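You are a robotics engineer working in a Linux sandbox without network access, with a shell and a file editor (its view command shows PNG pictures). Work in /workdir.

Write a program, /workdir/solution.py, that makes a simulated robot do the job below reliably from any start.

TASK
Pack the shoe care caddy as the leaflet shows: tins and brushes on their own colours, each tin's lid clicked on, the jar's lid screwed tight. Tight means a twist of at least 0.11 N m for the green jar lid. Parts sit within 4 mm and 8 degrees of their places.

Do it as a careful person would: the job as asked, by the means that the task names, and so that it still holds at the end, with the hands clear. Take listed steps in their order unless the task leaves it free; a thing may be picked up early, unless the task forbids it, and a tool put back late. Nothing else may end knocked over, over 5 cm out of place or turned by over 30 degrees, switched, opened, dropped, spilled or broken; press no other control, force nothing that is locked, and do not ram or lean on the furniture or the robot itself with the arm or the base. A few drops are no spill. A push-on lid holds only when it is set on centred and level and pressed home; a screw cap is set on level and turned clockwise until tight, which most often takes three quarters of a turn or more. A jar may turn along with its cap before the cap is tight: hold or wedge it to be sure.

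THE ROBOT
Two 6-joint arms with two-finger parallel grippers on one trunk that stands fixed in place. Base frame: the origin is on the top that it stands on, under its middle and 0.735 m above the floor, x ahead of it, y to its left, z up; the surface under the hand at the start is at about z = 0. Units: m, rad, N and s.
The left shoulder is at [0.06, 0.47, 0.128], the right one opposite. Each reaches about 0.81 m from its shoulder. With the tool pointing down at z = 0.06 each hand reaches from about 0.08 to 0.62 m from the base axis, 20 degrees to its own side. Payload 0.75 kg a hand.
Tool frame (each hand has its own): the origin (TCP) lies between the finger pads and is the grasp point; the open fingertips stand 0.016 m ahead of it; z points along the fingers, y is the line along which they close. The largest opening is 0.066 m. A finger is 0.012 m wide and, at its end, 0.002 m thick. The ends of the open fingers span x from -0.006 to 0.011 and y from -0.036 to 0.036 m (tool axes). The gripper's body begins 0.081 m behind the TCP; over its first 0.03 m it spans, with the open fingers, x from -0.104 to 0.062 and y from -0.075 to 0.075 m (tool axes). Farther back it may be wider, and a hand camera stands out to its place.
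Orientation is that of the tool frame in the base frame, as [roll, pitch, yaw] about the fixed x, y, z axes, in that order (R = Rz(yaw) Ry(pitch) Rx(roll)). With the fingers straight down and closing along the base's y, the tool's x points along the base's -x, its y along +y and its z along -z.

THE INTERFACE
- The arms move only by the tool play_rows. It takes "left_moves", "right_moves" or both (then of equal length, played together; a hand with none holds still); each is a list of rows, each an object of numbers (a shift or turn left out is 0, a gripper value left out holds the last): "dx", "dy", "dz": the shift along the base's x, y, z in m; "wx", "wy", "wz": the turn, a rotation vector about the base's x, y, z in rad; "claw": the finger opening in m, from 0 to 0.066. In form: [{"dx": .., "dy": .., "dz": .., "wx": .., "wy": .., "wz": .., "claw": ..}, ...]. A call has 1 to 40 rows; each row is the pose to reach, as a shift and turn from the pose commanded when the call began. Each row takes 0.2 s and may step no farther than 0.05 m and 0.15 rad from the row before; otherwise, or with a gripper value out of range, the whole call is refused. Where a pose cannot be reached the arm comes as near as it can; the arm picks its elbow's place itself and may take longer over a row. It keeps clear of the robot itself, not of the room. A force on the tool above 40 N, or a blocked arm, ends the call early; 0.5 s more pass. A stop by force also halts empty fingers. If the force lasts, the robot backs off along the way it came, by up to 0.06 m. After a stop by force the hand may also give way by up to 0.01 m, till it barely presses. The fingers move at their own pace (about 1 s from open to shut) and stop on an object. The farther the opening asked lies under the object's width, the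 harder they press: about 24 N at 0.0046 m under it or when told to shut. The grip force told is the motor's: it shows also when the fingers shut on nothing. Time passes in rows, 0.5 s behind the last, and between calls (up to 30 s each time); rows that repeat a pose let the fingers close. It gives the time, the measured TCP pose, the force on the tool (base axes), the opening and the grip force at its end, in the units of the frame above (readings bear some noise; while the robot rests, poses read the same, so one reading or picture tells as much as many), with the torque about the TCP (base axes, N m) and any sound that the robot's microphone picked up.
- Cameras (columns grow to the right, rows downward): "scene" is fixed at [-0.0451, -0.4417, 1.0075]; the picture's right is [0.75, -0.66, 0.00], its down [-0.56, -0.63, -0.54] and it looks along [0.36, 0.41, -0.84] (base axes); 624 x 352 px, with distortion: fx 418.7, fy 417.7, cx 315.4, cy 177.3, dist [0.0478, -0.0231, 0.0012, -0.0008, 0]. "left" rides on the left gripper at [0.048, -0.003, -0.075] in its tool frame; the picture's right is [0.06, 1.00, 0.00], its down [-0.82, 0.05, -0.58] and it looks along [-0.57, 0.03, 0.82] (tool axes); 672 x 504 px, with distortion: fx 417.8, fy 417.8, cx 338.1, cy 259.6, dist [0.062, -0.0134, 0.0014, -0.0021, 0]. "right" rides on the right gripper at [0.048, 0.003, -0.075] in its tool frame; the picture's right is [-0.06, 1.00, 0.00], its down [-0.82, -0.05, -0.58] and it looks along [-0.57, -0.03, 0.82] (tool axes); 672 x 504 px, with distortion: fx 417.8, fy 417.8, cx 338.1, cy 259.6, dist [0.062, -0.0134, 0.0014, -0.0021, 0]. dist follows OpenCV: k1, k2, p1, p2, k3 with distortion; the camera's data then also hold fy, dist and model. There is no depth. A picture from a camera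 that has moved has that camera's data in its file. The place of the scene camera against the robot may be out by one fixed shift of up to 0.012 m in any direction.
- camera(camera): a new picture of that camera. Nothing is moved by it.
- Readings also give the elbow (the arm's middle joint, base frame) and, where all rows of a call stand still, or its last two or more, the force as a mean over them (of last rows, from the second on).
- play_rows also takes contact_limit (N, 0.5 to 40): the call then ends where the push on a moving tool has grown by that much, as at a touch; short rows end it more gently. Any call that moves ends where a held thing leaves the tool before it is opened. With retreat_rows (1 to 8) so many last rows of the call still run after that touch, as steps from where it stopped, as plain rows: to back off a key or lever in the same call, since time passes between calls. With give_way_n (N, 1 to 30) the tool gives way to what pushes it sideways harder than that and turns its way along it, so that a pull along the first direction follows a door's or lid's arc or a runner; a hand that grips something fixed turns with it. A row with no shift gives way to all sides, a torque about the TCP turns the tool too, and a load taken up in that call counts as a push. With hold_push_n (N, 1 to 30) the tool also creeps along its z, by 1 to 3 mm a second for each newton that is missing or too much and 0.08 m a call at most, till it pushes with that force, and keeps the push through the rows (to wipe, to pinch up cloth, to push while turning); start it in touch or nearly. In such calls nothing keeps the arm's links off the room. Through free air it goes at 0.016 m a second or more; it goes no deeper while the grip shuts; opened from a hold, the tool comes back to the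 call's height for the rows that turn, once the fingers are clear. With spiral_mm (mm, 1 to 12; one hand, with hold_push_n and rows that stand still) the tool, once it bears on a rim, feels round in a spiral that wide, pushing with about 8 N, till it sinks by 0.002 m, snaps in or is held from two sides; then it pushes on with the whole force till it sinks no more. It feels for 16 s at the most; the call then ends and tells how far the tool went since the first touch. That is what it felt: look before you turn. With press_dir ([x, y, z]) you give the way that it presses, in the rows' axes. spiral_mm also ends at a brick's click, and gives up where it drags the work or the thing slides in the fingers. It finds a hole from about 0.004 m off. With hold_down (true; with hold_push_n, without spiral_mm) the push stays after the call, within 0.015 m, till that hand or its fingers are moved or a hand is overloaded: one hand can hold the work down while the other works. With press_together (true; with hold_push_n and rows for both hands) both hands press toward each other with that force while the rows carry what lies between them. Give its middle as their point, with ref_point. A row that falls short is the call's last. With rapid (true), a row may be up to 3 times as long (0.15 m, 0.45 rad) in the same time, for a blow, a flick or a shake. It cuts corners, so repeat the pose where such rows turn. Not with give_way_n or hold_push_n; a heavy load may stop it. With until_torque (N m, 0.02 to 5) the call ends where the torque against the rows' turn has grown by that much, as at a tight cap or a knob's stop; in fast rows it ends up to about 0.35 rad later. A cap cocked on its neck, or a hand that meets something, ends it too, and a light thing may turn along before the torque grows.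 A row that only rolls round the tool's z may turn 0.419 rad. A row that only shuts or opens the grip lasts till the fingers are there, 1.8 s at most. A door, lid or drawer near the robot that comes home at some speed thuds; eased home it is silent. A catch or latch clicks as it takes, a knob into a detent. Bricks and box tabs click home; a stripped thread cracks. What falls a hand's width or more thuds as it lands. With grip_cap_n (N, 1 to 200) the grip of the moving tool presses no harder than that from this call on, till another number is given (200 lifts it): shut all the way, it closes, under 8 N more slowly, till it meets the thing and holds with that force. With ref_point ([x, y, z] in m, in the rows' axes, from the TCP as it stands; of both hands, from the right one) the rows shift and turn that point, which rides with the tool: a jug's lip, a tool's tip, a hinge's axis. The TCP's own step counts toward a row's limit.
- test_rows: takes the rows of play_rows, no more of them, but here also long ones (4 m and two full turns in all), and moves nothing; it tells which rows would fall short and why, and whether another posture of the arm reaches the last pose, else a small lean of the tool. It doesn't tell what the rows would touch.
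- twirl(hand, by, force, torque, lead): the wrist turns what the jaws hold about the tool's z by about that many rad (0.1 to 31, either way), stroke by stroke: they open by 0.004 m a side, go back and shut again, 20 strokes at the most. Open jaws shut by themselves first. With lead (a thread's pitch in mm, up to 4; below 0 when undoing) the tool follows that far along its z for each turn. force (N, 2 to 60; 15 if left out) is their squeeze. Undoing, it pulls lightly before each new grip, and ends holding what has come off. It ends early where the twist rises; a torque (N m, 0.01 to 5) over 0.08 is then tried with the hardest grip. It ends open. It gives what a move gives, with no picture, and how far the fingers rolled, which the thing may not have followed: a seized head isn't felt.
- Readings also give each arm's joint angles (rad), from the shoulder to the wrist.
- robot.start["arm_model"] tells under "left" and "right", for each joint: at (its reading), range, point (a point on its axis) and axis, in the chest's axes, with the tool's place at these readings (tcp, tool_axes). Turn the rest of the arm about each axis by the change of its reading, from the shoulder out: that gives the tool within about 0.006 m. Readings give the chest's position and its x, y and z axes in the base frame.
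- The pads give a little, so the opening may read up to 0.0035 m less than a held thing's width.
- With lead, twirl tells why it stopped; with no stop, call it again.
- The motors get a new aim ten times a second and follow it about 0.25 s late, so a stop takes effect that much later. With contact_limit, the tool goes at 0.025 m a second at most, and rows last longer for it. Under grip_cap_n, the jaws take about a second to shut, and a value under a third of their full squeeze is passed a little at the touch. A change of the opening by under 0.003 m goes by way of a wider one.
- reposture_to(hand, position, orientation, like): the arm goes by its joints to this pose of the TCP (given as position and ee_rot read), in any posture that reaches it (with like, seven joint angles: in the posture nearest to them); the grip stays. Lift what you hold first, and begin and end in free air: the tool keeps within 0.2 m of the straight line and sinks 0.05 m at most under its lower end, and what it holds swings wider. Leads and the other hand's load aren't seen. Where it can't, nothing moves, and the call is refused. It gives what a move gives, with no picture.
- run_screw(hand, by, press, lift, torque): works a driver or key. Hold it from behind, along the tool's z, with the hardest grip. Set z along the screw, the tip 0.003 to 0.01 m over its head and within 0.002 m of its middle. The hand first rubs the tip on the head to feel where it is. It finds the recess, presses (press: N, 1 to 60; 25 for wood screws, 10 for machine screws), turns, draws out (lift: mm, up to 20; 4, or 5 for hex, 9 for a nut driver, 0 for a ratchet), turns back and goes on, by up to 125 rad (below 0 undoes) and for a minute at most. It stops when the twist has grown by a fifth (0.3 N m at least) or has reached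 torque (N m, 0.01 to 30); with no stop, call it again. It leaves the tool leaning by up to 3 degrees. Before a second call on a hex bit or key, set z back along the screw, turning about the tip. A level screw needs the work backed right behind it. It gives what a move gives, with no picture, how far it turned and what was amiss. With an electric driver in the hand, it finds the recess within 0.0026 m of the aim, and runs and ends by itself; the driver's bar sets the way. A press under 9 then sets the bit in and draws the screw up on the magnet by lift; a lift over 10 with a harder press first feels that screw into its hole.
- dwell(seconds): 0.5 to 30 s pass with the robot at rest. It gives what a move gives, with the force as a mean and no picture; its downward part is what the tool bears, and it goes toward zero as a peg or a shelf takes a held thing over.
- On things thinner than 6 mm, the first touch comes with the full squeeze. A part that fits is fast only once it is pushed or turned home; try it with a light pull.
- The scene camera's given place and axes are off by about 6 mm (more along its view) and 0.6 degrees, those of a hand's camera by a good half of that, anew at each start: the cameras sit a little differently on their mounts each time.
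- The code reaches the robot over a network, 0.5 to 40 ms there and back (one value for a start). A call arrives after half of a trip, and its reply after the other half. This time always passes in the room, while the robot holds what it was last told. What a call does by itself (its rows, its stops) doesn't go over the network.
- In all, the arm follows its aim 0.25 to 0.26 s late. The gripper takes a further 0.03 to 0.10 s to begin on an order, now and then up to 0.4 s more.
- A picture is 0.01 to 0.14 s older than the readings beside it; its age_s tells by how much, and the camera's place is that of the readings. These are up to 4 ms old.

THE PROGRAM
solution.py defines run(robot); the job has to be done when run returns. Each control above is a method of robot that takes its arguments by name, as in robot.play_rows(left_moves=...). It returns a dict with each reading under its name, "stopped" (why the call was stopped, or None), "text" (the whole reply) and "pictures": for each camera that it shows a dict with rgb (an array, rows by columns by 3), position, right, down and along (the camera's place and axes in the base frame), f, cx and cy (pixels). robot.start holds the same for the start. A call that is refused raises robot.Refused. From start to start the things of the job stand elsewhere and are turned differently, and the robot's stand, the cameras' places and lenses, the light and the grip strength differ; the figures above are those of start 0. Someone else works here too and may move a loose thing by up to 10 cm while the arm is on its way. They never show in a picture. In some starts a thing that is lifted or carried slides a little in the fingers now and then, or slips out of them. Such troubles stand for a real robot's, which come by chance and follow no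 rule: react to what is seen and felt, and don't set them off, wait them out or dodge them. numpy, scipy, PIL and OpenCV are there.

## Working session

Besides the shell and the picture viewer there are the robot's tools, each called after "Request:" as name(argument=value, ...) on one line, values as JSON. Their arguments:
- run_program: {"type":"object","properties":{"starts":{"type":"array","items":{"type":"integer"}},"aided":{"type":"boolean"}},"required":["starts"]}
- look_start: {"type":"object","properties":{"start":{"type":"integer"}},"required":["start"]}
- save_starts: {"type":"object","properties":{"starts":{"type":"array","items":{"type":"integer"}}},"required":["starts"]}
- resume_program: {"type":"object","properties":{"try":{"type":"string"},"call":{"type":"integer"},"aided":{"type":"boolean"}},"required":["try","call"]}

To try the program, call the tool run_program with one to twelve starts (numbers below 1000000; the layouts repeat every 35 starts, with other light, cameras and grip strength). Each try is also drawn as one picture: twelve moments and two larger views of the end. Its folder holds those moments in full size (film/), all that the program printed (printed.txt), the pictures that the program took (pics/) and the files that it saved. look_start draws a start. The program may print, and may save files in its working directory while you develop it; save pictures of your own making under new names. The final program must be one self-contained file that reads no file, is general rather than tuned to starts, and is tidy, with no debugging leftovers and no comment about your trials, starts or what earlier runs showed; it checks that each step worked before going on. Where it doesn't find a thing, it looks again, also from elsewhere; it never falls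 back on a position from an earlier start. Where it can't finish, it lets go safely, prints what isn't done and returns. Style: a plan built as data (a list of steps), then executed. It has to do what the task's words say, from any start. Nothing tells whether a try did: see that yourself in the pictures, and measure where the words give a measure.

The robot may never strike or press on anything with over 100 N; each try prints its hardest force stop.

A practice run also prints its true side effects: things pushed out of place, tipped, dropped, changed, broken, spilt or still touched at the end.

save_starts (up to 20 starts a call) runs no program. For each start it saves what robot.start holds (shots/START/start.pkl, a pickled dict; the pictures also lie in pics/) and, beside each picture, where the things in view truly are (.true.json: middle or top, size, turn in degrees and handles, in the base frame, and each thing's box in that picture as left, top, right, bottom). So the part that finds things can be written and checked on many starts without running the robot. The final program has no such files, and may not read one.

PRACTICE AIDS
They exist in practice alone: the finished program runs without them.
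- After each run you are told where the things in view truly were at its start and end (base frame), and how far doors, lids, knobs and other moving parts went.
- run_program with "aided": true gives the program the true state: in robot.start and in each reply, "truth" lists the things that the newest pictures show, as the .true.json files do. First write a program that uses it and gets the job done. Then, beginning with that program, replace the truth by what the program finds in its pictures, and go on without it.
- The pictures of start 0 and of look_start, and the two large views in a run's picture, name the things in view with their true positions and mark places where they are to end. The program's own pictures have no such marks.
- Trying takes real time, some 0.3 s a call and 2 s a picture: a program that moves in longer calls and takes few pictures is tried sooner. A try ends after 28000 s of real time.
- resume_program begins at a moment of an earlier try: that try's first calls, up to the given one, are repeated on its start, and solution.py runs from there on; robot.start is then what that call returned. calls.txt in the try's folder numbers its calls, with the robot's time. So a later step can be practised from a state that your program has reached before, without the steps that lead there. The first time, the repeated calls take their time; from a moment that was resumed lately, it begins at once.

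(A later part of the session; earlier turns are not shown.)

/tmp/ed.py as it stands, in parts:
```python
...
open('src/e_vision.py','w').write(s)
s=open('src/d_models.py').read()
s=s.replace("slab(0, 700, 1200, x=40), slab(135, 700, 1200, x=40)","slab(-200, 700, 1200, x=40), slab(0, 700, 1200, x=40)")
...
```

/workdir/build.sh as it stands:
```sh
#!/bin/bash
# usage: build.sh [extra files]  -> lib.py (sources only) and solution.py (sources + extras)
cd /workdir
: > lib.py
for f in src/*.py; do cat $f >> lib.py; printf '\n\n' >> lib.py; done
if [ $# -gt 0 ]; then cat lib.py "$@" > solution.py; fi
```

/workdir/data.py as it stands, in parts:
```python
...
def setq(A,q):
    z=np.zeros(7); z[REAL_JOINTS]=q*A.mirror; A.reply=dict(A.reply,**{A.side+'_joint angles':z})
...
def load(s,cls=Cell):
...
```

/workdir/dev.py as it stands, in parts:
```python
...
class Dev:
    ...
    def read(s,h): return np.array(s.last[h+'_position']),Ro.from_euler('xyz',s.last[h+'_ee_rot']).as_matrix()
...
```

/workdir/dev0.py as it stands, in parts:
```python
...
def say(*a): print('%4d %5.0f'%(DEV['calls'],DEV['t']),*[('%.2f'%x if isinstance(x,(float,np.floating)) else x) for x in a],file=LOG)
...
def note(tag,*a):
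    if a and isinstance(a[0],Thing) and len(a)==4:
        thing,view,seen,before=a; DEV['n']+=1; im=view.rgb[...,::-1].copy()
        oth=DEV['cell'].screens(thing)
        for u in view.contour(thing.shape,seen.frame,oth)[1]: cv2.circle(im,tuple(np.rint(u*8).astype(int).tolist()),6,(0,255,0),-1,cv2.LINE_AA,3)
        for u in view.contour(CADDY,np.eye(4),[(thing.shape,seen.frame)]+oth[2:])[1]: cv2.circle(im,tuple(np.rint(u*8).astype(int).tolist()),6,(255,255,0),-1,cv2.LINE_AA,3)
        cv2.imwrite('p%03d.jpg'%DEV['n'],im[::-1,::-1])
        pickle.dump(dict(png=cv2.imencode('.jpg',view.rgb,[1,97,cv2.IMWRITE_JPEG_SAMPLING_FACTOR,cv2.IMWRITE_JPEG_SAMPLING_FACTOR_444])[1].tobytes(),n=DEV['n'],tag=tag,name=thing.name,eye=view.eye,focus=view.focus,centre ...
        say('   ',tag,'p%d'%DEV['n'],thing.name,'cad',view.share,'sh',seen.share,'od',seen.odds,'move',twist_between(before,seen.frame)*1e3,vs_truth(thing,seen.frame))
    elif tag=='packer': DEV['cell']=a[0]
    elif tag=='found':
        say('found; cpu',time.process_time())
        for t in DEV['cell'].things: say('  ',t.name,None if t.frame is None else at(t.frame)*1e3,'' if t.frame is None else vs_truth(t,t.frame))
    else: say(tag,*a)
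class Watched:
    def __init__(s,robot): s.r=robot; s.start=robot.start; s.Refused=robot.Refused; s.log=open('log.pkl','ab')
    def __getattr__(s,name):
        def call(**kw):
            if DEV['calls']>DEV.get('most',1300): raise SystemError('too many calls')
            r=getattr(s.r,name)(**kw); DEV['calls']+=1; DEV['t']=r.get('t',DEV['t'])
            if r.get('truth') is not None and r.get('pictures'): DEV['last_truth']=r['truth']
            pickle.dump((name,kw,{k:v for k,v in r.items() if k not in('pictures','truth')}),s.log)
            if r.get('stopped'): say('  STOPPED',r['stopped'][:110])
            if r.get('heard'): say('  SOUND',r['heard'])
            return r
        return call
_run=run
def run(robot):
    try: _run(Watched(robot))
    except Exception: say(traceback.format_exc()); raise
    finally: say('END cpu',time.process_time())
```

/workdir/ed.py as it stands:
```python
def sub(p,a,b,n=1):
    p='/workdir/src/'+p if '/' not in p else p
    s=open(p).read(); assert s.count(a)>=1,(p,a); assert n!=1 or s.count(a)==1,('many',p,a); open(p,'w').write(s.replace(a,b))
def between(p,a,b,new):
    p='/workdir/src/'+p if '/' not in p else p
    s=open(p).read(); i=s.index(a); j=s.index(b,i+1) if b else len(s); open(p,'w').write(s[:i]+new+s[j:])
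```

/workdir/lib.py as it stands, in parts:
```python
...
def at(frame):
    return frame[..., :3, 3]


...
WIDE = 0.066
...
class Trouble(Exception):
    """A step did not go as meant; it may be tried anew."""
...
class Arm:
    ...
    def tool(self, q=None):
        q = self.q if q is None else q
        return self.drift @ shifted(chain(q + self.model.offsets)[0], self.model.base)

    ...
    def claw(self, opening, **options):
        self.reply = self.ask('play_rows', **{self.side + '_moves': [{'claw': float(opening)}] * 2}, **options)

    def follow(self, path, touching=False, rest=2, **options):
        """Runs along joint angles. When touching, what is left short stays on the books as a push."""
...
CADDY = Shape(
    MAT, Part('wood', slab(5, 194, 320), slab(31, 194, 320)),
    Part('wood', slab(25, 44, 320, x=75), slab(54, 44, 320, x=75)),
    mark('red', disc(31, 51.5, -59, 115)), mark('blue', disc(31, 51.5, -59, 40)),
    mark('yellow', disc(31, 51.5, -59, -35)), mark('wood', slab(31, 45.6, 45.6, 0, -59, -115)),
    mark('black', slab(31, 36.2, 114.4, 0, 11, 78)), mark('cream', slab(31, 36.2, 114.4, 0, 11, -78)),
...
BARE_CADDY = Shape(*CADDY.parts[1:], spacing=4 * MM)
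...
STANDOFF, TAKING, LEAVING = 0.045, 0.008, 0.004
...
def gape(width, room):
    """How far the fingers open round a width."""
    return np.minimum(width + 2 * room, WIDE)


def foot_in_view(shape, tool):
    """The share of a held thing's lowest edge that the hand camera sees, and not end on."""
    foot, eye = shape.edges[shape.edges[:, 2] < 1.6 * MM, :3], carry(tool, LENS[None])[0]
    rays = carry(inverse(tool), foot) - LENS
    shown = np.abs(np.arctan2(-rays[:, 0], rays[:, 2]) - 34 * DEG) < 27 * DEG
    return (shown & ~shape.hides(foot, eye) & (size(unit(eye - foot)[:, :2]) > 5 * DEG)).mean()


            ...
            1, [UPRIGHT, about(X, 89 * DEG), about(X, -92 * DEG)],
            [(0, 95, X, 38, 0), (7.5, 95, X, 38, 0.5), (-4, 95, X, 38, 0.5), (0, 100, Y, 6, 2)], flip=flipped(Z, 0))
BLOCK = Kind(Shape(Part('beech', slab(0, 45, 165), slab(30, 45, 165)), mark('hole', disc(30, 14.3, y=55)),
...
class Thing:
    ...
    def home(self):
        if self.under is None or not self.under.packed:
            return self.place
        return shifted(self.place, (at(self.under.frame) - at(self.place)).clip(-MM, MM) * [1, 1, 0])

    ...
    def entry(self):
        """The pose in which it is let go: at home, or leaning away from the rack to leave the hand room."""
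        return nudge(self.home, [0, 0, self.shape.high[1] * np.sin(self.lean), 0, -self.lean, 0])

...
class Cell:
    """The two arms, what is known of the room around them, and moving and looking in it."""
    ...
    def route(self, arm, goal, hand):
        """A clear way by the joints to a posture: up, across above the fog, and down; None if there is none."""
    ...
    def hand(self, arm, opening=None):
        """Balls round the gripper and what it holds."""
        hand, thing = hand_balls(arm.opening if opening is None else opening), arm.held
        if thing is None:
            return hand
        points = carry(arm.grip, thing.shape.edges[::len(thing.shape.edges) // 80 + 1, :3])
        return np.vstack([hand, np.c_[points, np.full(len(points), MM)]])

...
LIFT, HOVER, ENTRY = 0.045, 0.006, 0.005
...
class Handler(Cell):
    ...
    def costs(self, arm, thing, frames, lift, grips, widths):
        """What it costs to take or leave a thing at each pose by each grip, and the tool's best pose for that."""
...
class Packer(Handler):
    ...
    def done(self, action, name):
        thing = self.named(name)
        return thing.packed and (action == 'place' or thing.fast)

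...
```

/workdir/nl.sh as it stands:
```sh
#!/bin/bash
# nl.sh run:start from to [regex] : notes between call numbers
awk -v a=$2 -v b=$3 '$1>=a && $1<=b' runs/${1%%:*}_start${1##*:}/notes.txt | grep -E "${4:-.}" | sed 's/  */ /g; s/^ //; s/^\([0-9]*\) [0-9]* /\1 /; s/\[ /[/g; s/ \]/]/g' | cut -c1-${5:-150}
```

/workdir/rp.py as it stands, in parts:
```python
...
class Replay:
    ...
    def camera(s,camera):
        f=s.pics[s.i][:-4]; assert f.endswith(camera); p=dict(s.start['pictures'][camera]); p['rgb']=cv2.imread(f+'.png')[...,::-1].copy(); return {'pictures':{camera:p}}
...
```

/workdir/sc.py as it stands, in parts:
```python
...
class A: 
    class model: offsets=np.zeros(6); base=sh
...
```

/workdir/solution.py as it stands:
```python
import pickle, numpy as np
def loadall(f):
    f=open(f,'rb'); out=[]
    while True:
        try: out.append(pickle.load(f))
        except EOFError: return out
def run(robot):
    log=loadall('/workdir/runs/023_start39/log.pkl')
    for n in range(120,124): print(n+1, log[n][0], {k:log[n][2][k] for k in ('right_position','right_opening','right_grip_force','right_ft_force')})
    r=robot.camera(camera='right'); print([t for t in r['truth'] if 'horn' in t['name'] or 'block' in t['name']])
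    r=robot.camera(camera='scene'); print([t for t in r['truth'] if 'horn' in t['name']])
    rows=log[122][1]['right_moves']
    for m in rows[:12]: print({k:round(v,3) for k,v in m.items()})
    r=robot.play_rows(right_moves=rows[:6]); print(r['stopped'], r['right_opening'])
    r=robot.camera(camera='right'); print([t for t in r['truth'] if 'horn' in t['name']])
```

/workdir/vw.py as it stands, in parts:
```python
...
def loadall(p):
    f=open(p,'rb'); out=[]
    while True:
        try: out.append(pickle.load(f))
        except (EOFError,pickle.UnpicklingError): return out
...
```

```bash
cd /workdir && python3 - <<'EOF'
from vw import loadall
import re
for key in ['023:38','023:43','023:44','023:49','023:50','023:52','023:99','023:41','021:35','021:36','021:37','021:42','021:47','021:51','021:56','021:61']:
    d='runs/%s_start%s/'%tuple(key.split(':')); log=loadall(d+'log.pkl'); lines=open(d+'notes.txt').read().split('\n')
    i=[k for k,l in enumerate(lines) if 'LEG horn' in l][-1]
    n=[int(l.split()[0]) for l in lines[i:] if 'closed' in l][0]; out=[]
    for name,kw,r in log[n-1:n+40]:
        if name=='play_rows':
            out.append('%.1f'%(r['right_opening']*1e3))
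            if not 0.03<r['right_opening']<0.04: break
    print(key,' '.join(out))
EOF
```

```text
023:38 36.5 36.5 35.7 35.7 35.7 0.0
023:43 36.5 36.5 36.5 36.5 36.5 36.5 36.5 45.6
023:44 36.4 36.4 36.4 36.4 36.4 36.4 36.4 36.4 36.4 36.4 36.4 45.5
023:49 36.5 36.5 36.5 36.5 36.5 36.5 36.5 36.5 36.5 45.5
023:50 36.4 36.4 36.4 36.4 36.4 36.4 36.4 36.4 36.4 45.4
023:52 36.5 36.5 36.5 36.5 36.5 36.5 36.5 36.5 36.5 36.5 45.5
023:99 36.6 36.6 36.6 36.6 36.6 36.6 36.6 36.6 36.6 36.6 36.6 45.6
023:41 36.5 36.5 36.5 36.5 36.5 36.5 36.5 36.5 36.5 36.5 45.4
021:35 36.5 36.5 36.5 36.5 36.5 36.5 36.5 36.5 45.4
021:36 36.6 36.6 36.6 36.6 36.6 36.6 36.6 45.6
021:37 36.5 36.5 36.5 36.5 36.5 36.5 36.5 45.4
021:42 36.7 36.7 36.7 36.7 36.7 36.7 36.7 45.6
021:47 36.6 36.6 36.6 36.6 36.6 36.6 45.5
021:51 36.7 36.7 36.7 36.7 36.7 36.7 36.7 36.7 36.7 36.7 36.7 36.7 36.7 45.7
021:56 36.5 36.5 36.5 36.5 36.5 36.5 36.5 45.5
021:61 36.5 36.5 36.5 36.5 36.5 36.5 36.5 45.5
```

```bash
cd /workdir && cat rt.py | head -40; cat p1.py | head -50
```

```text
from vw import *
import data,lib,time
lib.note=lambda *a:None
def state(key,n,side):
    C=data.load(0,Packer); d=views(key)[n]; by={t.name:t for t in C.things}
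    for nm,F in d['others']+[(d['name'],d['frame'])]: by[nm].frame=F
    for A in C.arms:
        A.model.errors=np.zeros(15); A.model.first_base=A.shoulder-d['off']
        data.setq(A,A.solve(d['tool']) if A.side==side else A.rest)
    A=C.arms[side=='right']; A.reply[side+'_opening']=d['opening']; return C,A
if __name__=='__main__':
  for key,n,side in (('019:37',max(n for n,d in views('019:37').items() if 'dauber' in d['name']),'left'),('019:42',86,'right')):
    C,A=state(key,n,side); h=C.hand(A); print(key,n,A.q*100,at(A.tool())*1e3,A.tool()[:3,2]*100,strain(A,A.q)); print(C.gaps(A,A.q,h)*1e3,'\n',C.gaps(A,A.rest,h)*1e3)
    t=time.time(); r=C.route(A,A.rest,h); print(None if r is None else len(r),time.time()-t)
from data import *
import time
P=pickle.load(open('poses.pkl','rb'))
ORDER=['first dauber','second dauber','horn','eraser','stick','black brush','beige brush','red tin','blue tin','yellow tin','red lid','blue lid','yellow lid','jar','jar lid']
for s in map(int,sys.argv[1:]):
    C=load(s,Handler); by={t.name:t for t in C.things}; t0=time.time(); txt=''
    for A in C.arms: setq(A,A.rest)
    for n,F in P[s]:
        th=by[n] if by[n].frame is None else by['second dauber']; th.frame=F
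    for n in ORDER:
        th=by[n]; legs=[]
        for k in range(4):
            th.frame=squared(th.kind,th.frame); p=C.first_leg(th)
            if p is None: legs.append('NONE'); break
            A,w,T,stop,c=p; G=th.entry if stop is None else stop; grip=inverse(th.frame)@T
            (c2,),(T2,)=C.costs(A,th,G[None],.03,grip[None],np.array([w+.008]))
            legs.append('%s%.1f(%.0f>%.0f)'%(A.side[0],c,np.arccos(-T[2,2].clip(-1,1))/DEG,np.arccos(-T2[0,2,2].clip(-1,1))/DEG)); th.frame=G
            if stop is None: break
        th.frame=th.home; th.packed=True
        if len(legs)>1 or legs[0]=='NONE' or c>1.2: txt+=' | %s %s'%(n.replace(' dauber',''),' '.join(legs))
    print(s,'%.0fs'%(time.time()-t0),txt,flush=True)
```

```bash
cd /workdir && cat src/f_find.py
```

```text
# ---------------------------------------------------------------- finding things

LEVEL = spread([3 * MM, 3 * MM, 0.2 * MM], [0.003, 0.003, 0.1])
CLOSE = (14, 10, 7, 5, 3, 2)


def floor_at(points):
    """Height of the table, the mat or the caddy under points."""
    floor = np.zeros(points.shape[:-1])
    for part in CADDY.solids:
        low, high = part.corners.min(0), part.corners.max(0)
        floor = np.maximum(floor, high[2] * ((points > low) & (points < high))[..., :2].all(-1))
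    return floor


def guesses(views, kind, count=2500):
    """Poses in which a thing would rest on the floor and put one of its paints on a pixel that asks for it."""
    dice, shape = np.random.default_rng(len(views)), kind.shape
    paints = np.unique(shape.paints)
    wants = np.array([[(cv2.blur(np.clip(LOG_CHANCES[paint, view.cells] - view.ground, -3, 3), (3, 3)) - 1).clip(0)
                       * view.usable * (view.depth < 0.6) for paint in paints] for view in views])
    if not wants.any():
        return np.zeros((0, 4, 4))
    sums = np.cumsum(wants / (wants.sum((0, 2, 3), keepdims=True) + 100), dtype=float)
    seen, paint, row, column = np.unravel_index(np.searchsorted(sums, dice.random(count) * sums[-1]), wants.shape)
    axes = about(Z, dice.random(count) * 2 * np.pi) @ dice.choice(kind.rests, count)
    spots, rays = np.zeros((2, count, 3))
    for index, one in enumerate(paints):
        spots[paint == index] = dice.choice(shape.skin[shape.paints == one], (paint == index).sum())
    for index, view in enumerate(views):
        rays[seen == index] = view.rays(2.0 * np.c_[column, row][seen == index])
    spots, eyes = np.einsum('nij,nj->ni', axes, spots), np.array([at(view.eye) for view in views])[seen]
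    heights, floor = spots[:, 2] - (axes[:, 2] @ shape.corners.T).min(1), MAT_TOP
    for _ in range(2):
        places = eyes + rays * ((floor + heights - eyes[:, 2]) / np.minimum(rays[:, 2], -0.05))[:, None] - spots
        floor = floor_at(places + axes @ shape.middle)
    return pose(places, axes)[(np.abs(places[:, :2]) < [0.39, 0.6]).all(1)]


def facing(views, shape, frame, most=6):
    """The views that show a thing best."""
    points = carry(frame, shape.skin[::len(shape.skin) // 20])
    worth = np.array([view.shows(points).mean() / size(at(view.eye) - at(frame)) for view in views])
    return [views[index] for index in np.argsort(-worth)[:most] if worth[index] > 0.5]


def laid_flat(kind, frame):
    """The nearest pose in which a thing rests level on the floor, and which of its rests that is."""
    ups = kind.lows @ axes_of(frame).T
    nearest = ups[:, 2].argmax()
    up = ups[nearest]
    if kind.turns == ROUND:
        rests = kind.rests[:, 2, 2]
        level = rests[np.abs(rests - frame[2, 2]).argmin()]
        up = unit(Z - frame[2, 2] * frame[:3, 2]) * np.sqrt(1 - level ** 2) + level * frame[:3, 2]
    middle = carry(frame, kind.shape.middle[None])[0]
    flat = turned(frame, np.r_[0, 0, 0, np.cross(up, Z)], middle)
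    return shifted(flat, (floor_at(middle) - carry(flat, kind.shape.corners)[:, 2].min()) * Z)


def tipped(shape, frame):
    """The pose that a thing takes when it tips off an edge under it; None if it would stay level."""
    tilts = np.multiply.outer(np.arange(0, 26) * DEG, [X, Y, -X, -Y]).reshape(-1, 3)
    frames = turned(frame, np.c_[0 * tilts, tilts], carry(frame, shape.middle[None])[0])
    points = carry(frames, shape.edges[:, :3])
    rises = (floor_at(points) - points[..., 2]).max(1)
    best = (rises - 3 * MM * size(tilts)).argmin()
    return shifted(frames[best], rises[best] * Z) if size(tilts[best]) > 2.5 * DEG else None


class Sighting:
    """A pose fitted to the edges in pictures, and how well edges and colours bear it out."""

    def __init__(self, views, shape, frame, doubt, others, reaches=(7, 5, 3, 2, 2), pivot=None):
        self.views = views
        self.frame, self.known, self.share = fit_edges(views, shape, frame, doubt, others, pivot, reaches)
        odds, self.cells = sum(colour_odds(view, shape, self.frame) for view in views)
        self.odds = odds / (self.cells + 30)
        self.merit = self.share + 0.2 * min(self.odds, 5 * self.share)


def sight(views, kind, frame, others, spot=0.01, turn=0.4):
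    """Fits a thing by its colours and then by its edges: level, tipped off an edge or, failing that, anyhow."""
    def fitted(frame, shift, tilt, turn):
        frame = climb(lambda frames: sum(colour_match(view, shape, frames, 150)[0] for view in views),
                      frame, spread(shift, [tilt, tilt, turn]), carry(frame, shape.middle[None])[0], 7, 120)[1]
        return Sighting(views, shape, frame, spread(np.minimum(shift, 3 * MM), [tilt, tilt, 0.1]), others)

    shape = kind.shape
    tries = [fitted(frame, [spot, spot, 1e-4], 1e-3, turn)]
    frame = tipped(shape, tries[0].frame)
    if frame is not None:
        tries.append(fitted(frame, [3 * MM, 3 * MM, MM], 0.03, 0.1))
    best = max(tries, key=lambda sighting: sighting.merit)
    if best.share < 0.75:
        tries.append(fitted(best.frame, [4 * MM] * 3, 0.12, 0.15))
        tries[-1].merit -= 0.1
        tries.append(Sighting(views, shape, laid_flat(kind, tries[-1].frame), LEVEL, others))
    return max(tries, key=lambda sighting: sighting.merit)


def sightings(views, kind, others, count):
    """The likeliest few places and ways for a thing to lie."""
    def rate(frames):
        odds, cells = sum(colour_match(view, shape, frames, 60) for view in views)
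        return odds / (cells + 5e4 * shape.reach ** 2)

    def apart(frames, frame):
        ends = np.outer([0, shape.high[2]], Z)
        return size(carry(frames, ends) - carry(frame, ends)).max(-1) > 0.02

    shape, dice, seeds = kind.shape, np.random.default_rng(1), []
    if not views:
        return []
    frames = guesses(views, kind)
    for other, place in others:
        frames = frames[other.height(carry(inverse(place) @ frames, shape.middle[None])[:, 0]) > 0]
    merits = rate(frames) if len(frames) else np.zeros(1)
    while len(seeds) < 5 * count and merits.max() != 0 and np.isfinite(merits).any():
        seeds.append(frames[merits.argmax()])
        merits[~apart(frames, seeds[-1])] = -np.inf
    if not seeds:
        return []
    seeds = np.array(seeds)
    for reach in (1, 0.6, 0.3):
        twists = dice.normal(size=(len(seeds), 40, 6)) * [0.008, 0.008, 0, 0, 0, 0.4] * reach
        twists[:, 0] = 0
        frames = turned(seeds[:, None], twists, carry(seeds, shape.middle[None]))
        merits = rate(frames.reshape(-1, 4, 4)).reshape(len(seeds), -1)
        seeds, merits = frames[np.arange(len(seeds)), merits.argmax(1)], merits.max(1)
    found = []
    while sum(1 if sighting.share > 0.2 else 0.3 for sighting in found) < count and merits.max() > 0.1:
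        frame = seeds[merits.argmax()]
        merits[~apart(seeds, frame)] = 0
        best = facing(views, shape, frame)
        if best:
            found.append(sight(best, kind, frame, others, 0.005, 0.2))
    if found and kind.flip is not None:
        best = max(found, key=lambda sighting: sighting.merit)
        found.append(sight(best.views, kind, best.frame @ kind.flip, others, 0.003, 0.1))
    for sighting in found:
        sighting.merit -= 0.1 * (sighting.frame[2, 2] < 0.9)
    return found


def sightings_near(views, shape, frame, others):
    """Fits of a thing in any attitude near a pose, such as askew in a pocket."""
    views, found = facing(views, shape, frame), []
    for reach in (0.1, 0.5, 1) if views else ():
        best = climb(lambda frames: sum(colour_match(view, shape, frames, 200)[0] for view in views), frame,
                     spread(0.015 * reach, 0.35 * reach), carry(frame, shape.middle[None])[0], 12, 200)[1]
        found.append(Sighting(views, shape, best, spread(3 * MM, 0.06), others))
        found[-1].merit -= 0.1
    return found


def follow_up(view, shape, frame, doubt, wide, others, pivot):
    """Fits a thing in a close view near where it was; if that leaves doubt, also where its colours are, or slid lengthwise."""
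    def better(start):
        again = Sighting([view], shape, start, doubt, others, CLOSE, pivot)
        return again if again.merit > seen.merit + 0.05 else seen

    seen = Sighting([view], shape, frame, doubt, others, CLOSE, pivot)
    if seen.share < 0.75:
        seen = better(climb(lambda frames: colour_match(view, shape, frames, 500)[0], frame, wide, pivot, 10)[1])
    if seen.share < 0.92:
        slides = pose(np.outer(np.arange(-7, 8) * 0.1 * shape.reach, np.eye(3)[(shape.high - shape.low).argmax()]))
        seen = better(max(seen.frame @ slides, key=lambda frame: colour_odds(view, shape, frame)[0]))
    return seen


def matched_gain(views):
    """The factors that bring one camera's colours of table, mat and caddy to those of their paints."""
    samples = {'table': [], 'mat': [], 'wood': []}
    for view in views:
        view.depth[:] = np.inf
        shown = np.zeros(view.cells.shape, int)
        for shape in (TABLE, LEAFLET, CADDY):
            paints, front = view.expect(shape, np.eye(4))
            shown[front] = paints[front]
        for name, colours in samples.items():
            colours.append(view.colours[(shown == list(PAINTS).index(name)) & view.usable & (view.depth < 0.55)][::7])
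    return np.exp(np.mean([np.log(0.935 * np.array(PAINTS[name][0]) / np.median(np.vstack(colours), 0))
                           for name, colours in samples.items()], 0))
```

```bash
cd /workdir && cat data.py | head -30; cat > p6.py <<'EOF'
from data import *
P=pickle.load(open('poses.pkl','rb'))
np.set_printoptions(linewidth=220,suppress=True,precision=1)
seen=set()
for s in range(35):
    C=load(s,Handler); by={t.name:t for t in C.things}
    for A in C.arms: setq(A,A.rest)
    off=tuple(np.round((C.arms[1].shoulder-C.arms[1].model.base)[:2]/.025).astype(int))
    if off in seen: continue
    seen.add(off)
    for n,F in P[s]:
        th=by[n] if by[n].frame is None else by['second dauber']; th.frame=F
    for n in ('first dauber','second dauber'): by[n].frame=by[n].home
    th=by['horn']; k=th.kind; print(s,C.arms[1].model.base*1e3)
    for A in C.arms[1:]:
        a=C.costs(A,th,th.frame[None],LIFT,k.grips,gape(k.widths,TAKING))[0][0]; b=C.costs(A,th,th.entry[None],th.depth+.012,k.grips,gape(k.widths,LEAVING))[0][0]
        for i in np.nonzero(np.isfinite(a+b))[0]:
            T=th.home@k.grips[i]
            if k.widths[i]<.01 or k.costs[i]==0: print('  ',A.side,'w%.0f'%(k.widths[i]*1e3),'z',T[:3,2]*100,'x',T[:3,0]*100,'%.1f %.1f %.1f'%(a[i],b[i],k.costs[i]),'foot %.2f'%foot_in_view(k.shape,k.grips[i]))
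EOF
OMP_NUM_THREADS=1 python3 p6.py
```

```text
import pickle,cv2,numpy as np,sys,json
import lib
from lib import *
np.set_printoptions(linewidth=200,suppress=True,precision=1)
STARTS=[0,1,2,3,5,6,8,9,12,21,27,29]
TN={'first dauber':'dauber brush','second dauber':'dauber brush','horn':'pocket horn','eraser':'suede eraser','stick':'proofing stick','black brush':'black travel brush','beige brush':'beige travel brush','jar':'shoe cream jar','jar lid':'green jar lid','block':'drying block'}
for c in('red','blue','yellow'): TN[c+' tin']=c+' wax tin'; TN[c+' lid']=c+' wax lid'
def setq(A,q):
    z=np.zeros(7); z[REAL_JOINTS]=q*A.mirror; A.reply=dict(A.reply,**{A.side+'_joint angles':z})
def pic(d,c):
    p=dict(d['pictures'][c]); p['rgb']=cv2.imdecode(np.frombuffer(p['png'],np.uint8),1)[...,::-1].copy(); return p
def load(s,cls=Cell):
    D=f'runs/011_start{s}/'; log=pickle.load(open(D+'log.pkl','rb')); sv=pickle.load(open(D+'survey.pkl','rb'))
    class R: start=dict(log[0],pictures={c:pic(log[0],c) for c in log[0]['pictures']})
    C=cls(R()); C.views=[]; by={A.side:A for A in C.arms}
    for A,e in zip(C.arms,sv['errors']): A.model.errors=e
    for v in sv['views']:
        A=by[v['side']]; exp=A.model.expect(v['q'])[0]; V=View(pic(log[v['i']],A.side),v['eye'] if v['share']>.75 else exp); V.side=A.side; V.miss=twist_between(exp,V.eye); V.share=v['share']; V.q,V.oq=v['q'],v['oq']
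        T=V.eye@inverse(A.model.mount); V.block([carry(T,(c+Y*.033)*[1,k,1]) for c in FINGER for k in(1,-1)]); A.gain=v['gain']; V.read_colours(A.gain); C.views.append(V)
    for A in C.arms:
        px=[[],[],[]]; vs=[V for V in C.views if V.side==A.side]
        for V in vs:
            lab=np.zeros(V.cells.shape,int)
            for S in (TABLE,LEAFLET,CADDY):
                p,f=V.expect(S,np.eye(4)); lab[f]=p[f]
            for k in range(3): px[k].append(V.colours[(lab==k+1)&V.usable&(V.depth<.55)][::7])
        A.gain=np.exp(np.mean([np.log(np.array(c)/np.median(np.vstack(p),0)) for c,p in zip([(205,197,175),(130,139,138),(148,100,62)],px)],0))
        for V in vs: V.read_colours(A.gain)
    L,R=C.arms; off=(L.shoulder-L.model.base+R.shoulder-R.model.base)/2
    C.off=np.array([min((.358,.308),key=lambda x:abs(x-off[0])),min((.042,-.008),key=lambda x:abs(x-off[1])),0]); T={}
0 [-304.6 -513.1  128.3]
   right w38 z [ 70.7  -0.  -70.7] x [70.7 -0.  70.7] 1.2 1.2 0.0 foot 0.55
   right w38 z [ 86.6  -0.  -50. ] x [50.  -0.  86.6] 2.3 1.4 0.0 foot 0.55
   right w6 z [  0.   96.6 -25.9] x [ -0.  -25.9 -96.6] 2.2 2.4 6.0 foot 0.00
   right w6 z [  0.   86.6 -50. ] x [ -0.  -50.  -86.6] 1.4 1.4 6.0 foot 0.00
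   right w6 z [  0.   70.7 -70.7] x [ -0.  -70.7 -70.7] 0.8 0.7 6.0 foot 0.00
   right w6 z [  0.   50.  -86.6] x [ 0.  86.6 50. ] 0.4 1.2 6.0 foot 0.00
   right w6 z [  0.   70.7 -70.7] x [ 0.  70.7 70.7] 0.8 0.7 2.0 foot 0.35
   right w6 z [  0.   86.6 -50. ] x [ 0.  50.  86.6] 1.4 1.5 2.0 foot 0.57
1 [-299.6 -510.   126.6]
   right w38 z [ 70.7  -0.  -70.7] x [70.7 -0.  70.7] 1.2 1.0 0.0 foot 0.55
   right w38 z [ 86.6  -0.  -50. ] x [50.  -0.  86.6] 2.2 1.4 0.0 foot 0.55
   right w6 z [  0.   96.6 -25.9] x [ -0.  -25.9 -96.6] 2.2 2.4 6.0 foot 0.00
   right w6 z [  0.   86.6 -50. ] x [ -0.  -50.  -86.6] 1.4 1.4 6.0 foot 0.00
   right w6 z [  0.   70.7 -70.7] x [ -0.  -70.7 -70.7] 0.8 0.7 6.0 foot 0.00
   right w6 z [  0.   50.  -86.6] x [ -0.  -86.6 -50. ] 0.4 1.2 6.0 foot 0.00
   right w6 z [  0.   50.  -86.6] x [ 0.  86.6 50. ] 0.4 0.8 6.0 foot 0.00
   right w6 z [  0.   70.7 -70.7] x [ 0.  70.7 70.7] 0.8 0.7 2.0 foot 0.35
   right w6 z [  0.   86.6 -50. ] x [ 0.  50.  86.6] 1.4 1.5 2.0 foot 0.57
2 [-298.8 -507.3  127.5]
   right w38 z [ 70.7  -0.  -70.7] x [70.7 -0.  70.7] 1.3 0.9 0.0 foot 0.55
   right w38 z [ 86.6  -0.  -50. ] x [50.  -0.  86.6] 2.4 1.4 0.0 foot 0.55
   right w6 z [  0.   96.6 -25.9] x [ -0.  -25.9 -96.6] 2.2 2.4 6.0 foot 0.00
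   right w6 z [  0.   86.6 -50. ] x [ -0.  -50.  -86.6] 1.4 1.5 6.0 foot 0.00
   right w6 z [  0.   70.7 -70.7] x [ -0.  -70.7 -70.7] 0.8 0.7 6.0 foot 0.00
   right w6 z [  0.   50.  -86.6] x [ -0.  -86.6 -50. ] 0.4 1.0 6.0 foot 0.00
   right w6 z [  0.   50.  -86.6] x [ 0.  86.6 50. ] 0.4 0.7 6.0 foot 0.00
   right w6 z [  0.   70.7 -70.7] x [ 0.  70.7 70.7] 0.8 0.7 2.0 foot 0.35
   right w6 z [  0.   86.6 -50. ] x [ 0.  50.  86.6] 1.4 1.5 2.0 foot 0.57Traceback (most recent call last):
  File "/workdir/p6.py", line 6, in <module>
    C=load(s,Handler); by={t.name:t for t in C.things}
  File "/workdir/data.py", line 13, in load
    D=f'runs/011_start{s}/'; log=pickle.load(open(D+'log.pkl','rb')); sv=pickle.load(open(D+'survey.pkl','rb'))
                                             ~~~~^^^^^^^^^^^^^^^^^^
FileNotFoundError: [Errno 2] No such file or directory: 'runs/011_start4/log.pkl'
```

```bash
cd /workdir && cat > e1.py <<'EOF'
from ed import *
sub('src/d_models.py','''[(0, 95, X, 38, 0), (7.5, 95, X, 38, 0.5), (-4, 95, X, 38, 0.5), (0, 100, Y, 6, 2)]''','''[(0, 100, Y, 6, 0), (0, 95, X, 38, 2), (7.5, 95, X, 38, 2.5), (-4, 95, X, 38, 2.5)]''')
sub('dev0.py','''    elif tag=='packer': DEV['cell']=a[0]
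''','''    elif tag=='packer':
        DEV['cell']=a[0]
        if DEV.get('state'): restore(a[0],DEV['state'])
    elif tag=='STEP':
        say(tag,*a); keep(DEV['cell'])
        if a[1] in CFG.get('stop_at',()) or DEV['calls']>DEV.get('first',0)+CFG.get('calls',1e9): raise Trouble('dev stop')
''')
sub('dev0.py','''class Watched:''','''CFG=eval(open('/workdir/dev.cfg').read())
def keep(C):
    pickle.dump(dict(calls=DEV['calls'],n=DEV['n'],bare=C.landmark is not CADDY,shunned=[(a.side,t) for a,t in C.shunned],things=[(t.frame,t.last_seen,t.packed,t.fast) for t in C.things],
      arms=[dict(slack=a.slack,drift=a.drift,gain=a.gain,model=a.model.__dict__,reply={k:v for k,v in a.reply.items() if k not in('pictures','truth')}) for a in C.arms]),open('state%d.pkl'%DEV['calls'],'wb'))
def restore(C,S):
    DEV['calls']=DEV['first']=S['calls']; DEV['n']=S['n']; C.landmark=BARE_CADDY if S['bare'] else CADDY; C.shunned=[(C.arms[s=='right'],t) for s,t in S['shunned']]
    for t,v in zip(C.things,S['things']): t.frame,t.last_seen,t.packed,t.fast=v
    for a,v in zip(C.arms,S['arms']): a.model.__dict__.update(v.pop('model')); a.__dict__.update(v)
    C.survey=lambda:[]; C.stranded=lambda order:[]; loc=C.locate
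    def first(*a): C.locate=loc
    C.locate=first
DICE=np.random.default_rng(); _travel=Cell.travel
def travel(self,arm,goal,claw=None):
    t=arm.held; p=CFG.get('drop',{}); done=DEV.setdefault('dropped',[])
    if t is not None and t.name not in done and DICE.random()<p.get(t.name,p.get('any',0)):
        path=self.route(arm,goal,self.hand(arm,arm.opening)) if np.isfinite(goal).all() else None
        if path is not None:
            done.append(t.name); k=int(DICE.random()**1.5*.8*len(path))+1; arm.follow(path[:k],rest=0); say('INJECT',t.name,at(arm.tool()@arm.grip)*1e3)
            arm.claw(min(arm.opening+DICE.uniform(.004,.008),WIDE)); arm.claw(0); raise Trouble('the held thing left the tool (injected)')
    _travel(self,arm,goal,claw)
Cell.travel=travel
class Watched:''')
sub('dev0.py','''    try: _run(Watched(robot))''','''    W=Watched(robot)
    if 'arm_model' not in robot.start:
        W.start=dict(robot.start,arm_model=pickle.load(open('/workdir/shots/35/start.pkl','rb'))['arm_model'],pictures={s:robot.camera(camera=s)['pictures'][s] for s in('left','right')})
        if CFG.get('state'): DEV['state']=pickle.load(open('/workdir/runs/%s_start%s/state%s.pkl'%tuple(CFG['state'].split(':')),'rb'))
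    try: _run(W)''')
EOF
python3 e1.py; echo "dict(stop_at=['eraser'])" > dev.cfg; ./build.sh dev0.py; python3 -c "
import lib"; grep -n "class ArmModel" -A32 src/b_arm.py | head -50
```

```text
50:class ArmModel:
51-    """Where an arm's camera truly is at given joint readings, learnt from every sight of the caddy.
52-
53-    Unknown are the six joints' zeros, the shoulder's place and the camera's seat on the hand.
54-    """
55-
56-    def __init__(self, base, mount):
57-        self.first_base, self.first_mount, self.sights = base, mount, []
58-        self.prior = np.diag(np.r_[0.05, 0.03, 0.03, 0.06, 0.05, 0.06, 0.04, 0.04, 0.008,
59-                                   [0.004] * 3, [0.006] * 3] ** -2.0)
60-        self.errors, self.settled, self.doubt = np.zeros(15), np.zeros(15), np.linalg.inv(self.prior)
61-
62-    @property
63-    def offsets(self):
64-        return self.errors[:6]
65-
66-    @property
67-    def base(self):
68-        return self.first_base + self.errors[6:9]
69-
70-    @property
71-    def mount(self):
72-        return nudge(self.first_mount, self.errors[9:])
73-
74-    def eyes(self, q):
75-        """For rows of readings: the camera's poses, their slopes by the unknowns, and their scatter."""
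76-        errors = self.errors + np.vstack([np.zeros(15), 1e-5 * np.eye(15)])[:, None]
77-        eyes = shifted(chain(q + errors[..., :6])[0], self.first_base + errors[..., 6:9]) \
78-            @ nudge(self.first_mount, errors[..., 9:])
79-        slopes = np.moveaxis(twist_between(eyes[0], eyes[1:]), 0, -1) / 1e-5
80-        scatter = slopes[..., :6] @ np.swapaxes(slopes[..., :6], 1, 2) * (0.6 * COUNT) ** 2
81-        return eyes[0], slopes, scatter + spread(0.2 * MM, 5e-4)
82-Traceback (most recent call last):
  File "/workdir/e1.py", line 3, in <module>
    sub('dev0.py','''    elif tag=='packer': DEV['cell']=a[0]
    ~~~^^^^^^^^^^^^^^^^^^^^^^^^^^^^^^^^^^^^^^^^^^^^^^^^^^^^^^
    ''','''    elif tag=='packer':
    ^^^^^^^^^^^^^^^^^^^^^^^^^^^^^^
    ...<4 lines>...
            if a[1] in CFG.get('stop_at',()) or DEV['calls']>DEV.get('first',0)+CFG.get('calls',1e9): raise Trouble('dev stop')
            ^^^^^^^^^^^^^^^^^^^^^^^^^^^^^^^^^^^^^^^^^^^^^^^^^^^^^^^^^^^^^^^^^^^^^^^^^^^^^^^^^^^^^^^^^^^^^^^^^^^^^^^^^^^^^^^^^^^
    ''')
    ^^^^
  File "/workdir/ed.py", line 3, in sub
    s=open(p).read(); assert s.count(a)>=1,(p,a); assert n!=1 or s.count(a)==1,('many',p,a); open(p,'w').write(s.replace(a,b))
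      ~~~~^^^
FileNotFoundError: [Errno 2] No such file or directory: '/workdir/src/dev0.py'
```

Request:
resume_program(try="023_start39", call=115, aided=true)

```text
start 39: the program crashed; ended at 336 s after 0 calls; force stops 0; side effects: none; picture: runs/025_start39/film.png
truly, at the start (base frame, m): red wax tin middle [0.6, 0.362, 0.011], turned -142.0 degrees; blue wax tin middle [0.212, 0.044, 0.019], turned -138.0 degrees; yellow wax tin middle [0.375, 0.438, 0.019], turned 89.0 degrees; shoe cream jar middle [0.509, 0.46, 0.033], turned -113.0 degrees; black travel brush middle [0.346, -0.21, 0.025], turned 35.0 degrees; beige travel brush middle [0.22, -0.314, 0.025], turned -108.0 degrees; dauber brush middle [0.554, -0.224, 0.052], turned 52.0 degrees; dauber brush middle [0.353, -0.415, 0.052], turned -58.0 degrees; pocket horn middle [0.449, -0.299, 0.072], turned -90.0 degrees; suede eraser middle [0.421, -0.384, 0.037], turned 18.0 degrees; proofing stick middle [0.344, -0.308, 0.047], turned 61.0 degrees; red wax lid middle [0.279, 0.383, 0.013], turned 144.0 degrees; blue wax lid middle [0.265, 0.546, 0.005], turned 60.0 degrees; yellow wax lid middle [0.449, 0.334, 0.013], turned 172.0 degrees; green jar lid middle [0.374, 0.348, 0.015], turned 10.0 degrees; shoe care caddy middle [0.358, 0.042, 0.031], turned -90.0 degrees
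truly, at the end (base frame, m): red wax tin middle [0.6, 0.362, 0.011], turned -142.0 degrees; blue wax tin middle [0.212, 0.044, 0.019], turned -138.0 degrees; yellow wax tin middle [0.375, 0.438, 0.019], turned 89.0 degrees; shoe cream jar middle [0.509, 0.46, 0.033], turned -113.0 degrees; black travel brush middle [0.346, -0.21, 0.025], turned 35.0 degrees; beige travel brush middle [0.22, -0.314, 0.025], turned -108.0 degrees; dauber brush middle [0.433, 0.111, 0.074], turned -10.0 degrees; dauber brush middle [0.434, 0.17, 0.074], turned -60.0 degrees; pocket horn middle [0.449, -0.299, 0.072], turned -90.0 degrees; suede eraser middle [0.421, -0.384, 0.037], turned 18.0 degrees; proofing stick middle [0.344, -0.308, 0.047], turned 61.0 degrees; red wax lid middle [0.279, 0.383, 0.013], turned 144.0 degrees; blue wax lid middle [0.265, 0.546, 0.005], turned 60.0 degrees; yellow wax lid middle [0.449, 0.334, 0.013], turned 172.0 degrees; green jar lid middle [0.374, 0.348, 0.015], turned 10.0 degrees; shoe care caddy middle [0.358, 0.042, 0.031], turned -90.0 degrees
Traceback (most recent call last):
  File "solution.py", line 2044, in run
    try: _run(Watched(robot))
         ~~~~^^^^^^^^^^^^^^^^
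  File "solution.py", line 1985, in run
    packer = Packer(robot)
  File "solution.py", line 1227, in __init__
    self.arms = [Arm(robot, side) for side in ('left', 'right')]
                 ~~~^^^^^^^^^^^^^
  File "solution.py", line 211, in __init__
    self.model = ArmModel(self.shoulder - CADDY_GUESS, self.read_mount())
                                                       ~~~~~~~~~~~~~~~^^
  File "solution.py", line 219, in read_mount
    return inverse(read) @ picture_pose(self.reply['pictures'][self.side])
                                        ~~~~~~~~~~~~~~~~~~~~~~^^^^^^^^^^^
KeyError: 'left'
```

```bash
cd /workdir && cat ed.py; sed -i "s#sub('dev0.py'#sub('../dev0.py'#; /d_models/d" e1.py; python3 e1.py && ./build.sh dev0.py && grep -n "0, 100, Y, 6" solution.py && python3 -c "import ast;ast.parse(open('solution.py').read())"
```

```text
def sub(p,a,b,n=1):
    p='/workdir/src/'+p if '/' not in p else p
    s=open(p).read(); assert s.count(a)>=1,(p,a); assert n!=1 or s.count(a)==1,('many',p,a); open(p,'w').write(s.replace(a,b))
def between(p,a,b,new):
    p='/workdir/src/'+p if '/' not in p else p
    s=open(p).read(); i=s.index(a); j=s.index(b,i+1) if b else len(s); open(p,'w').write(s[:i]+new+s[j:])Traceback (most recent call last):
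  File "/workdir/e1.py", line 2, in <module>
    sub('../dev0.py','''    elif tag=='packer': DEV['cell']=a[0]
    ~~~^^^^^^^^^^^^^^^^^^^^^^^^^^^^^^^^^^^^^^^^^^^^^^^^^^^^^^^^^
    ''','''    elif tag=='packer':
    ^^^^^^^^^^^^^^^^^^^^^^^^^^^^^^
    ...<4 lines>...
            if a[1] in CFG.get('stop_at',()) or DEV['calls']>DEV.get('first',0)+CFG.get('calls',1e9): raise Trouble('dev stop')
            ^^^^^^^^^^^^^^^^^^^^^^^^^^^^^^^^^^^^^^^^^^^^^^^^^^^^^^^^^^^^^^^^^^^^^^^^^^^^^^^^^^^^^^^^^^^^^^^^^^^^^^^^^^^^^^^^^^^
    ''')
    ^^^^
  File "/workdir/ed.py", line 3, in sub
    s=open(p).read(); assert s.count(a)>=1,(p,a); assert n!=1 or s.count(a)==1,('many',p,a); open(p,'w').write(s.replace(a,b))
      ~~~~^^^
FileNotFoundError: [Errno 2] No such file or directory: '../dev0.py'
```

```bash
cd /workdir && sed -i "s#sub('../dev0.py'#sub('./dev0.py'#" e1.py; python3 e1.py && ./build.sh dev0.py && grep -n "0, 100, Y, 6" solution.py && python3 -c "import ast;ast.parse(open('solution.py').read())" && grep -c INJECT solution.py
```

```text
732:            [(0, 100, Y, 6, 0), (0, 95, X, 38, 2), (7.5, 95, X, 38, 2.5), (-4, 95, X, 38, 2.5)], flip=flipped(Z, 0))
1
```

Request:
resume_program(try="023_start39", call=115, aided=true)

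```text
start 39: the program crashed; ended at 336 s after 0 calls; force stops 0; side effects: none; picture: runs/026_start39/film.png
truly, at the start (base frame, m): red wax tin middle [0.6, 0.362, 0.011], turned -142.0 degrees; blue wax tin middle [0.212, 0.044, 0.019], turned -138.0 degrees; yellow wax tin middle [0.375, 0.438, 0.019], turned 89.0 degrees; shoe cream jar middle [0.509, 0.46, 0.033], turned -113.0 degrees; black travel brush middle [0.346, -0.21, 0.025], turned 35.0 degrees; beige travel brush middle [0.22, -0.314, 0.025], turned -108.0 degrees; dauber brush middle [0.554, -0.224, 0.052], turned 52.0 degrees; dauber brush middle [0.353, -0.415, 0.052], turned -58.0 degrees; pocket horn middle [0.449, -0.299, 0.072], turned -90.0 degrees; suede eraser middle [0.421, -0.384, 0.037], turned 18.0 degrees; proofing stick middle [0.344, -0.308, 0.047], turned 61.0 degrees; red wax lid middle [0.279, 0.383, 0.013], turned 144.0 degrees; blue wax lid middle [0.265, 0.546, 0.005], turned 60.0 degrees; yellow wax lid middle [0.449, 0.334, 0.013], turned 172.0 degrees; green jar lid middle [0.374, 0.348, 0.015], turned 10.0 degrees; shoe care caddy middle [0.358, 0.042, 0.031], turned -90.0 degrees
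truly, at the end (base frame, m): red wax tin middle [0.6, 0.362, 0.011], turned -142.0 degrees; blue wax tin middle [0.212, 0.044, 0.019], turned -138.0 degrees; yellow wax tin middle [0.375, 0.438, 0.019], turned 89.0 degrees; shoe cream jar middle [0.509, 0.46, 0.033], turned -113.0 degrees; black travel brush middle [0.346, -0.21, 0.025], turned 35.0 degrees; beige travel brush middle [0.22, -0.314, 0.025], turned -108.0 degrees; dauber brush middle [0.433, 0.111, 0.074], turned -10.0 degrees; dauber brush middle [0.434, 0.17, 0.074], turned -60.0 degrees; pocket horn middle [0.449, -0.299, 0.072], turned -90.0 degrees; suede eraser middle [0.421, -0.384, 0.037], turned 18.0 degrees; proofing stick middle [0.344, -0.308, 0.047], turned 61.0 degrees; red wax lid middle [0.279, 0.383, 0.013], turned 144.0 degrees; blue wax lid middle [0.265, 0.546, 0.005], turned 60.0 degrees; yellow wax lid middle [0.449, 0.334, 0.013], turned 172.0 degrees; green jar lid middle [0.374, 0.348, 0.015], turned 10.0 degrees; shoe care caddy middle [0.358, 0.042, 0.031], turned -90.0 degrees
Traceback (most recent call last):
  File "solution.py", line 2074, in run
    try: _run(W)
         ~~~~^^^
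  File "solution.py", line 1985, in run
    packer = Packer(robot)
  File "solution.py", line 1227, in __init__
    self.arms = [Arm(robot, side) for side in ('left', 'right')]
                 ~~~^^^^^^^^^^^^^
  File "solution.py", line 211, in __init__
    self.model = ArmModel(self.shoulder - CADDY_GUESS, self.read_mount())
                                                       ~~~~~~~~~~~~~~~^^
  File "solution.py", line 219, in read_mount
    return inverse(read) @ picture_pose(self.reply['pictures'][self.side])
                                        ~~~~~~~~~~~~~~~~~~~~~~^^^^^^^^^^^
KeyError: 'left'
```

```bash
cd /workdir && ls runs | tail -2; ./nl.sh 026:39 0 400 'horn|lower|down|TROUBLE|closed|END' 170
```

```text
025_start39
026_start39
0 END cpu 1.72
```

```bash
cd /workdir && sed -i "s#if 'arm_model' not in robot.start:#if len(robot.start.get('pictures') or ())<3:#" dev0.py && ./build.sh dev0.py && cat > /tmp/t.py <<'EOF'
import pickle,sys,os
sys.path.insert(0,'/workdir'); os.chdir('/tmp')
import solution as S
s0=pickle.load(open('/workdir/shots/35/start.pkl','rb'))
class R:
    class Refused(Exception): pass
    start=dict(s0,pictures={})
    def camera(s,camera): return s0
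    def play_rows(s,**k): print('moves'); raise SystemExit
S.run(R())
EOF
python3 /tmp/t.py
```

```text
moves
```

Request:
resume_program(try="023_start39", call=115, aided=true)

```text
start 39: the program ran to its end; ended at 1712 s after 502 calls; force stops 1, the hardest at 44 N; side effects: none; picture: runs/027_start39/film.png
truly, at the start (base frame, m): red wax tin middle [0.6, 0.362, 0.011], turned -142.0 degrees; blue wax tin middle [0.212, 0.044, 0.019], turned -138.0 degrees; yellow wax tin middle [0.375, 0.438, 0.019], turned 89.0 degrees; shoe cream jar middle [0.509, 0.46, 0.033], turned -113.0 degrees; black travel brush middle [0.346, -0.21, 0.025], turned 35.0 degrees; beige travel brush middle [0.22, -0.314, 0.025], turned -108.0 degrees; dauber brush middle [0.554, -0.224, 0.052], turned 52.0 degrees; dauber brush middle [0.353, -0.415, 0.052], turned -58.0 degrees; pocket horn middle [0.449, -0.299, 0.072], turned -90.0 degrees; suede eraser middle [0.421, -0.384, 0.037], turned 18.0 degrees; proofing stick middle [0.344, -0.308, 0.047], turned 61.0 degrees; red wax lid middle [0.279, 0.383, 0.013], turned 144.0 degrees; blue wax lid middle [0.265, 0.546, 0.005], turned 60.0 degrees; yellow wax lid middle [0.449, 0.334, 0.013], turned 172.0 degrees; green jar lid middle [0.374, 0.348, 0.015], turned 10.0 degrees; shoe care caddy middle [0.358, 0.042, 0.031], turned -90.0 degrees
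truly, at the end (base frame, m): red wax tin middle [0.6, 0.362, 0.011], turned -142.0 degrees; blue wax tin middle [0.212, 0.044, 0.019], turned -138.0 degrees; yellow wax tin middle [0.375, 0.438, 0.019], turned 88.0 degrees; shoe cream jar middle [0.509, 0.46, 0.033], turned -113.0 degrees; black travel brush middle [0.346, -0.21, 0.025], turned 35.0 degrees; beige travel brush middle [0.22, -0.314, 0.025], turned -108.0 degrees; dauber brush middle [0.101, 0.12, 0.01], turned 97.0 degrees; dauber brush middle [0.431, 0.108, 0.074], turned -80.0 degrees; pocket horn middle [0.43, 0.047, 0.082], turned -91.0 degrees; suede eraser middle [0.421, -0.384, 0.037], turned 18.0 degrees; proofing stick middle [0.344, -0.308, 0.047], turned 61.0 degrees; red wax lid middle [0.279, 0.383, 0.013], turned 144.0 degrees; blue wax lid middle [0.265, 0.546, 0.005], turned 60.0 degrees; yellow wax lid middle [0.449, 0.334, 0.013], turned 172.0 degrees; green jar lid middle [0.374, 0.348, 0.015], turned 10.0 degrees; drying block middle [0.453, -0.243, 0.023], turned -90.0 degrees
Stopped: dev stop
Not done: place first dauber
Not done: place eraser
Not done: place stick
Not done: place black brush
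Not done: place beige brush
Not done: place red tin
Not done: place blue tin
Not done: place yellow tin
Not done: place red lid
Not done: click red lid
Not done: place blue lid
Not done: click blue lid
Not done: place yellow lid
Not done: click yellow lid
Not done: place jar
Not done: place jar lid
Not done: screw jar lid
```

```bash
cd /workdir && ls runs | tail -1; ./nl.sh 027:39 0 400 'horn|lower|down|TROUBLE|closed|END' 170
```

```text
027_start39
158 horn [94.3 -340.4 12.3] err [0.2 0.2 0.2] tilt 3/2
275 closed 23.00 25.00 32.90
279 TROUBLE stopped in row 3 (left hand): the force on the tool passed its limit at 44 N (the readings are from after the stop); the commanded pose is now the measured on
285 lower 6.00 miss [-0.6 -0.4 -5.4 -2.4 -0.5 0.] arm [0.6 0.3 -0.7]
287 lower -1.50 miss [-0.8 0.2 -0.2 -7.7 0.1 0.] arm [0.9 -1.4 0.]
295 closed 23.80 25.00 33.60
298 TROUBLE first dauber is not in the fingers
312 closed 24.10 25.00 33.20
320 lower 38.00 miss [-1.9 -0.5 -35.5 -9. 17.5 0.] arm [0.7 -0. -0.7]
322 lower 27.00 miss [-1. 6.9 -34.8 165. -43.5 0.] arm [-0.4 -0.5 0.]
324 lower 38.00 miss [-43.1 -59.9 -84.6 -917.1 606.1 0.] arm [1. -0.2 0.6]
326 lower 38.00 miss [-29.7 -26.3 -24.5 -387.2 342. 0.] arm [10.4 8.6 21.4]
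328 lower 38.00 miss [-29.4 -29.7 -86.3 -777.9 592.7 0.] arm [29.6 26.1 -13.8]
330 lower 27.00 miss [-31.8 -32.8 -87.7 -793.6 595.5 0.] arm [30.4 30.2 0.]
330 TROUBLE first dauber does not go in
337 lower 6.00 miss [-1.4 -2.4 -7.2 -0.7 -5.2 0.8] arm [0.9 2.1 0.9]
339 lower -1.50 miss [0.3 -1. 2.5 2.3 -3.1 0.4] arm [-0.4 0.9 -0.]
355 closed 24.10 25.00 33.20
360 lower 38.00 miss [1.6 -4.6 -29.7 -156.2 55.1 0.] arm [-14.6 -9.8 -25.]
362 lower 38.00 miss [4.1 2.7 -31.8 3.2 -8.2 0.] arm [-4.4 -3.2 -6.1]
364 lower 38.00 miss [4.4 2.4 -32.2 -0.5 -21.8 0.] arm [-4.1 -2.6 -5.5]
366 lower 27.00 miss [-0.1 2.6 -32.1 -6.2 23.2 0.] arm [-1.2 -3.7 0.]
368 lower 27.00 miss [-0.7 -1.1 -32.9 -13.3 13.7 0.] arm [-0.1 -0.9 0.]
370 lower 27.00 miss [3.3 4. -32.9 46.5 -35.5 0.] arm [1.3 0.3 0.]
372 lower 38.00 miss [33.4 44.6 -54.8 532.9 -436.4 0.] arm [-1.1 2.6 -3.1]
374 lower 38.00 miss [12.6 20.5 -38.3 209.9 -77.7 0.] arm [-4.5 -3.7 -3.7]
376 lower 38.00 miss [31.5 45.8 -57.9 562.2 -416.8 0.] arm [-2.2 -3.1 0.3]
378 lower 27.00 miss [33.7 50.5 -78.2 341.1 -148.5 0.] arm [-33.4 -50.2 0.]
378 TROUBLE first dauber does not go in
384 lower 6.00 miss [-1.5 0.4 -6.4 -1.8 -5.8 2.6] arm [1.1 -0.5 1.2]
386 lower -1.50 miss [-1.5 -1. 1.8 -1. -24.1 1.4] arm [0.3 0.9 0.]
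396 closed 11.50 13.00 33.00
```

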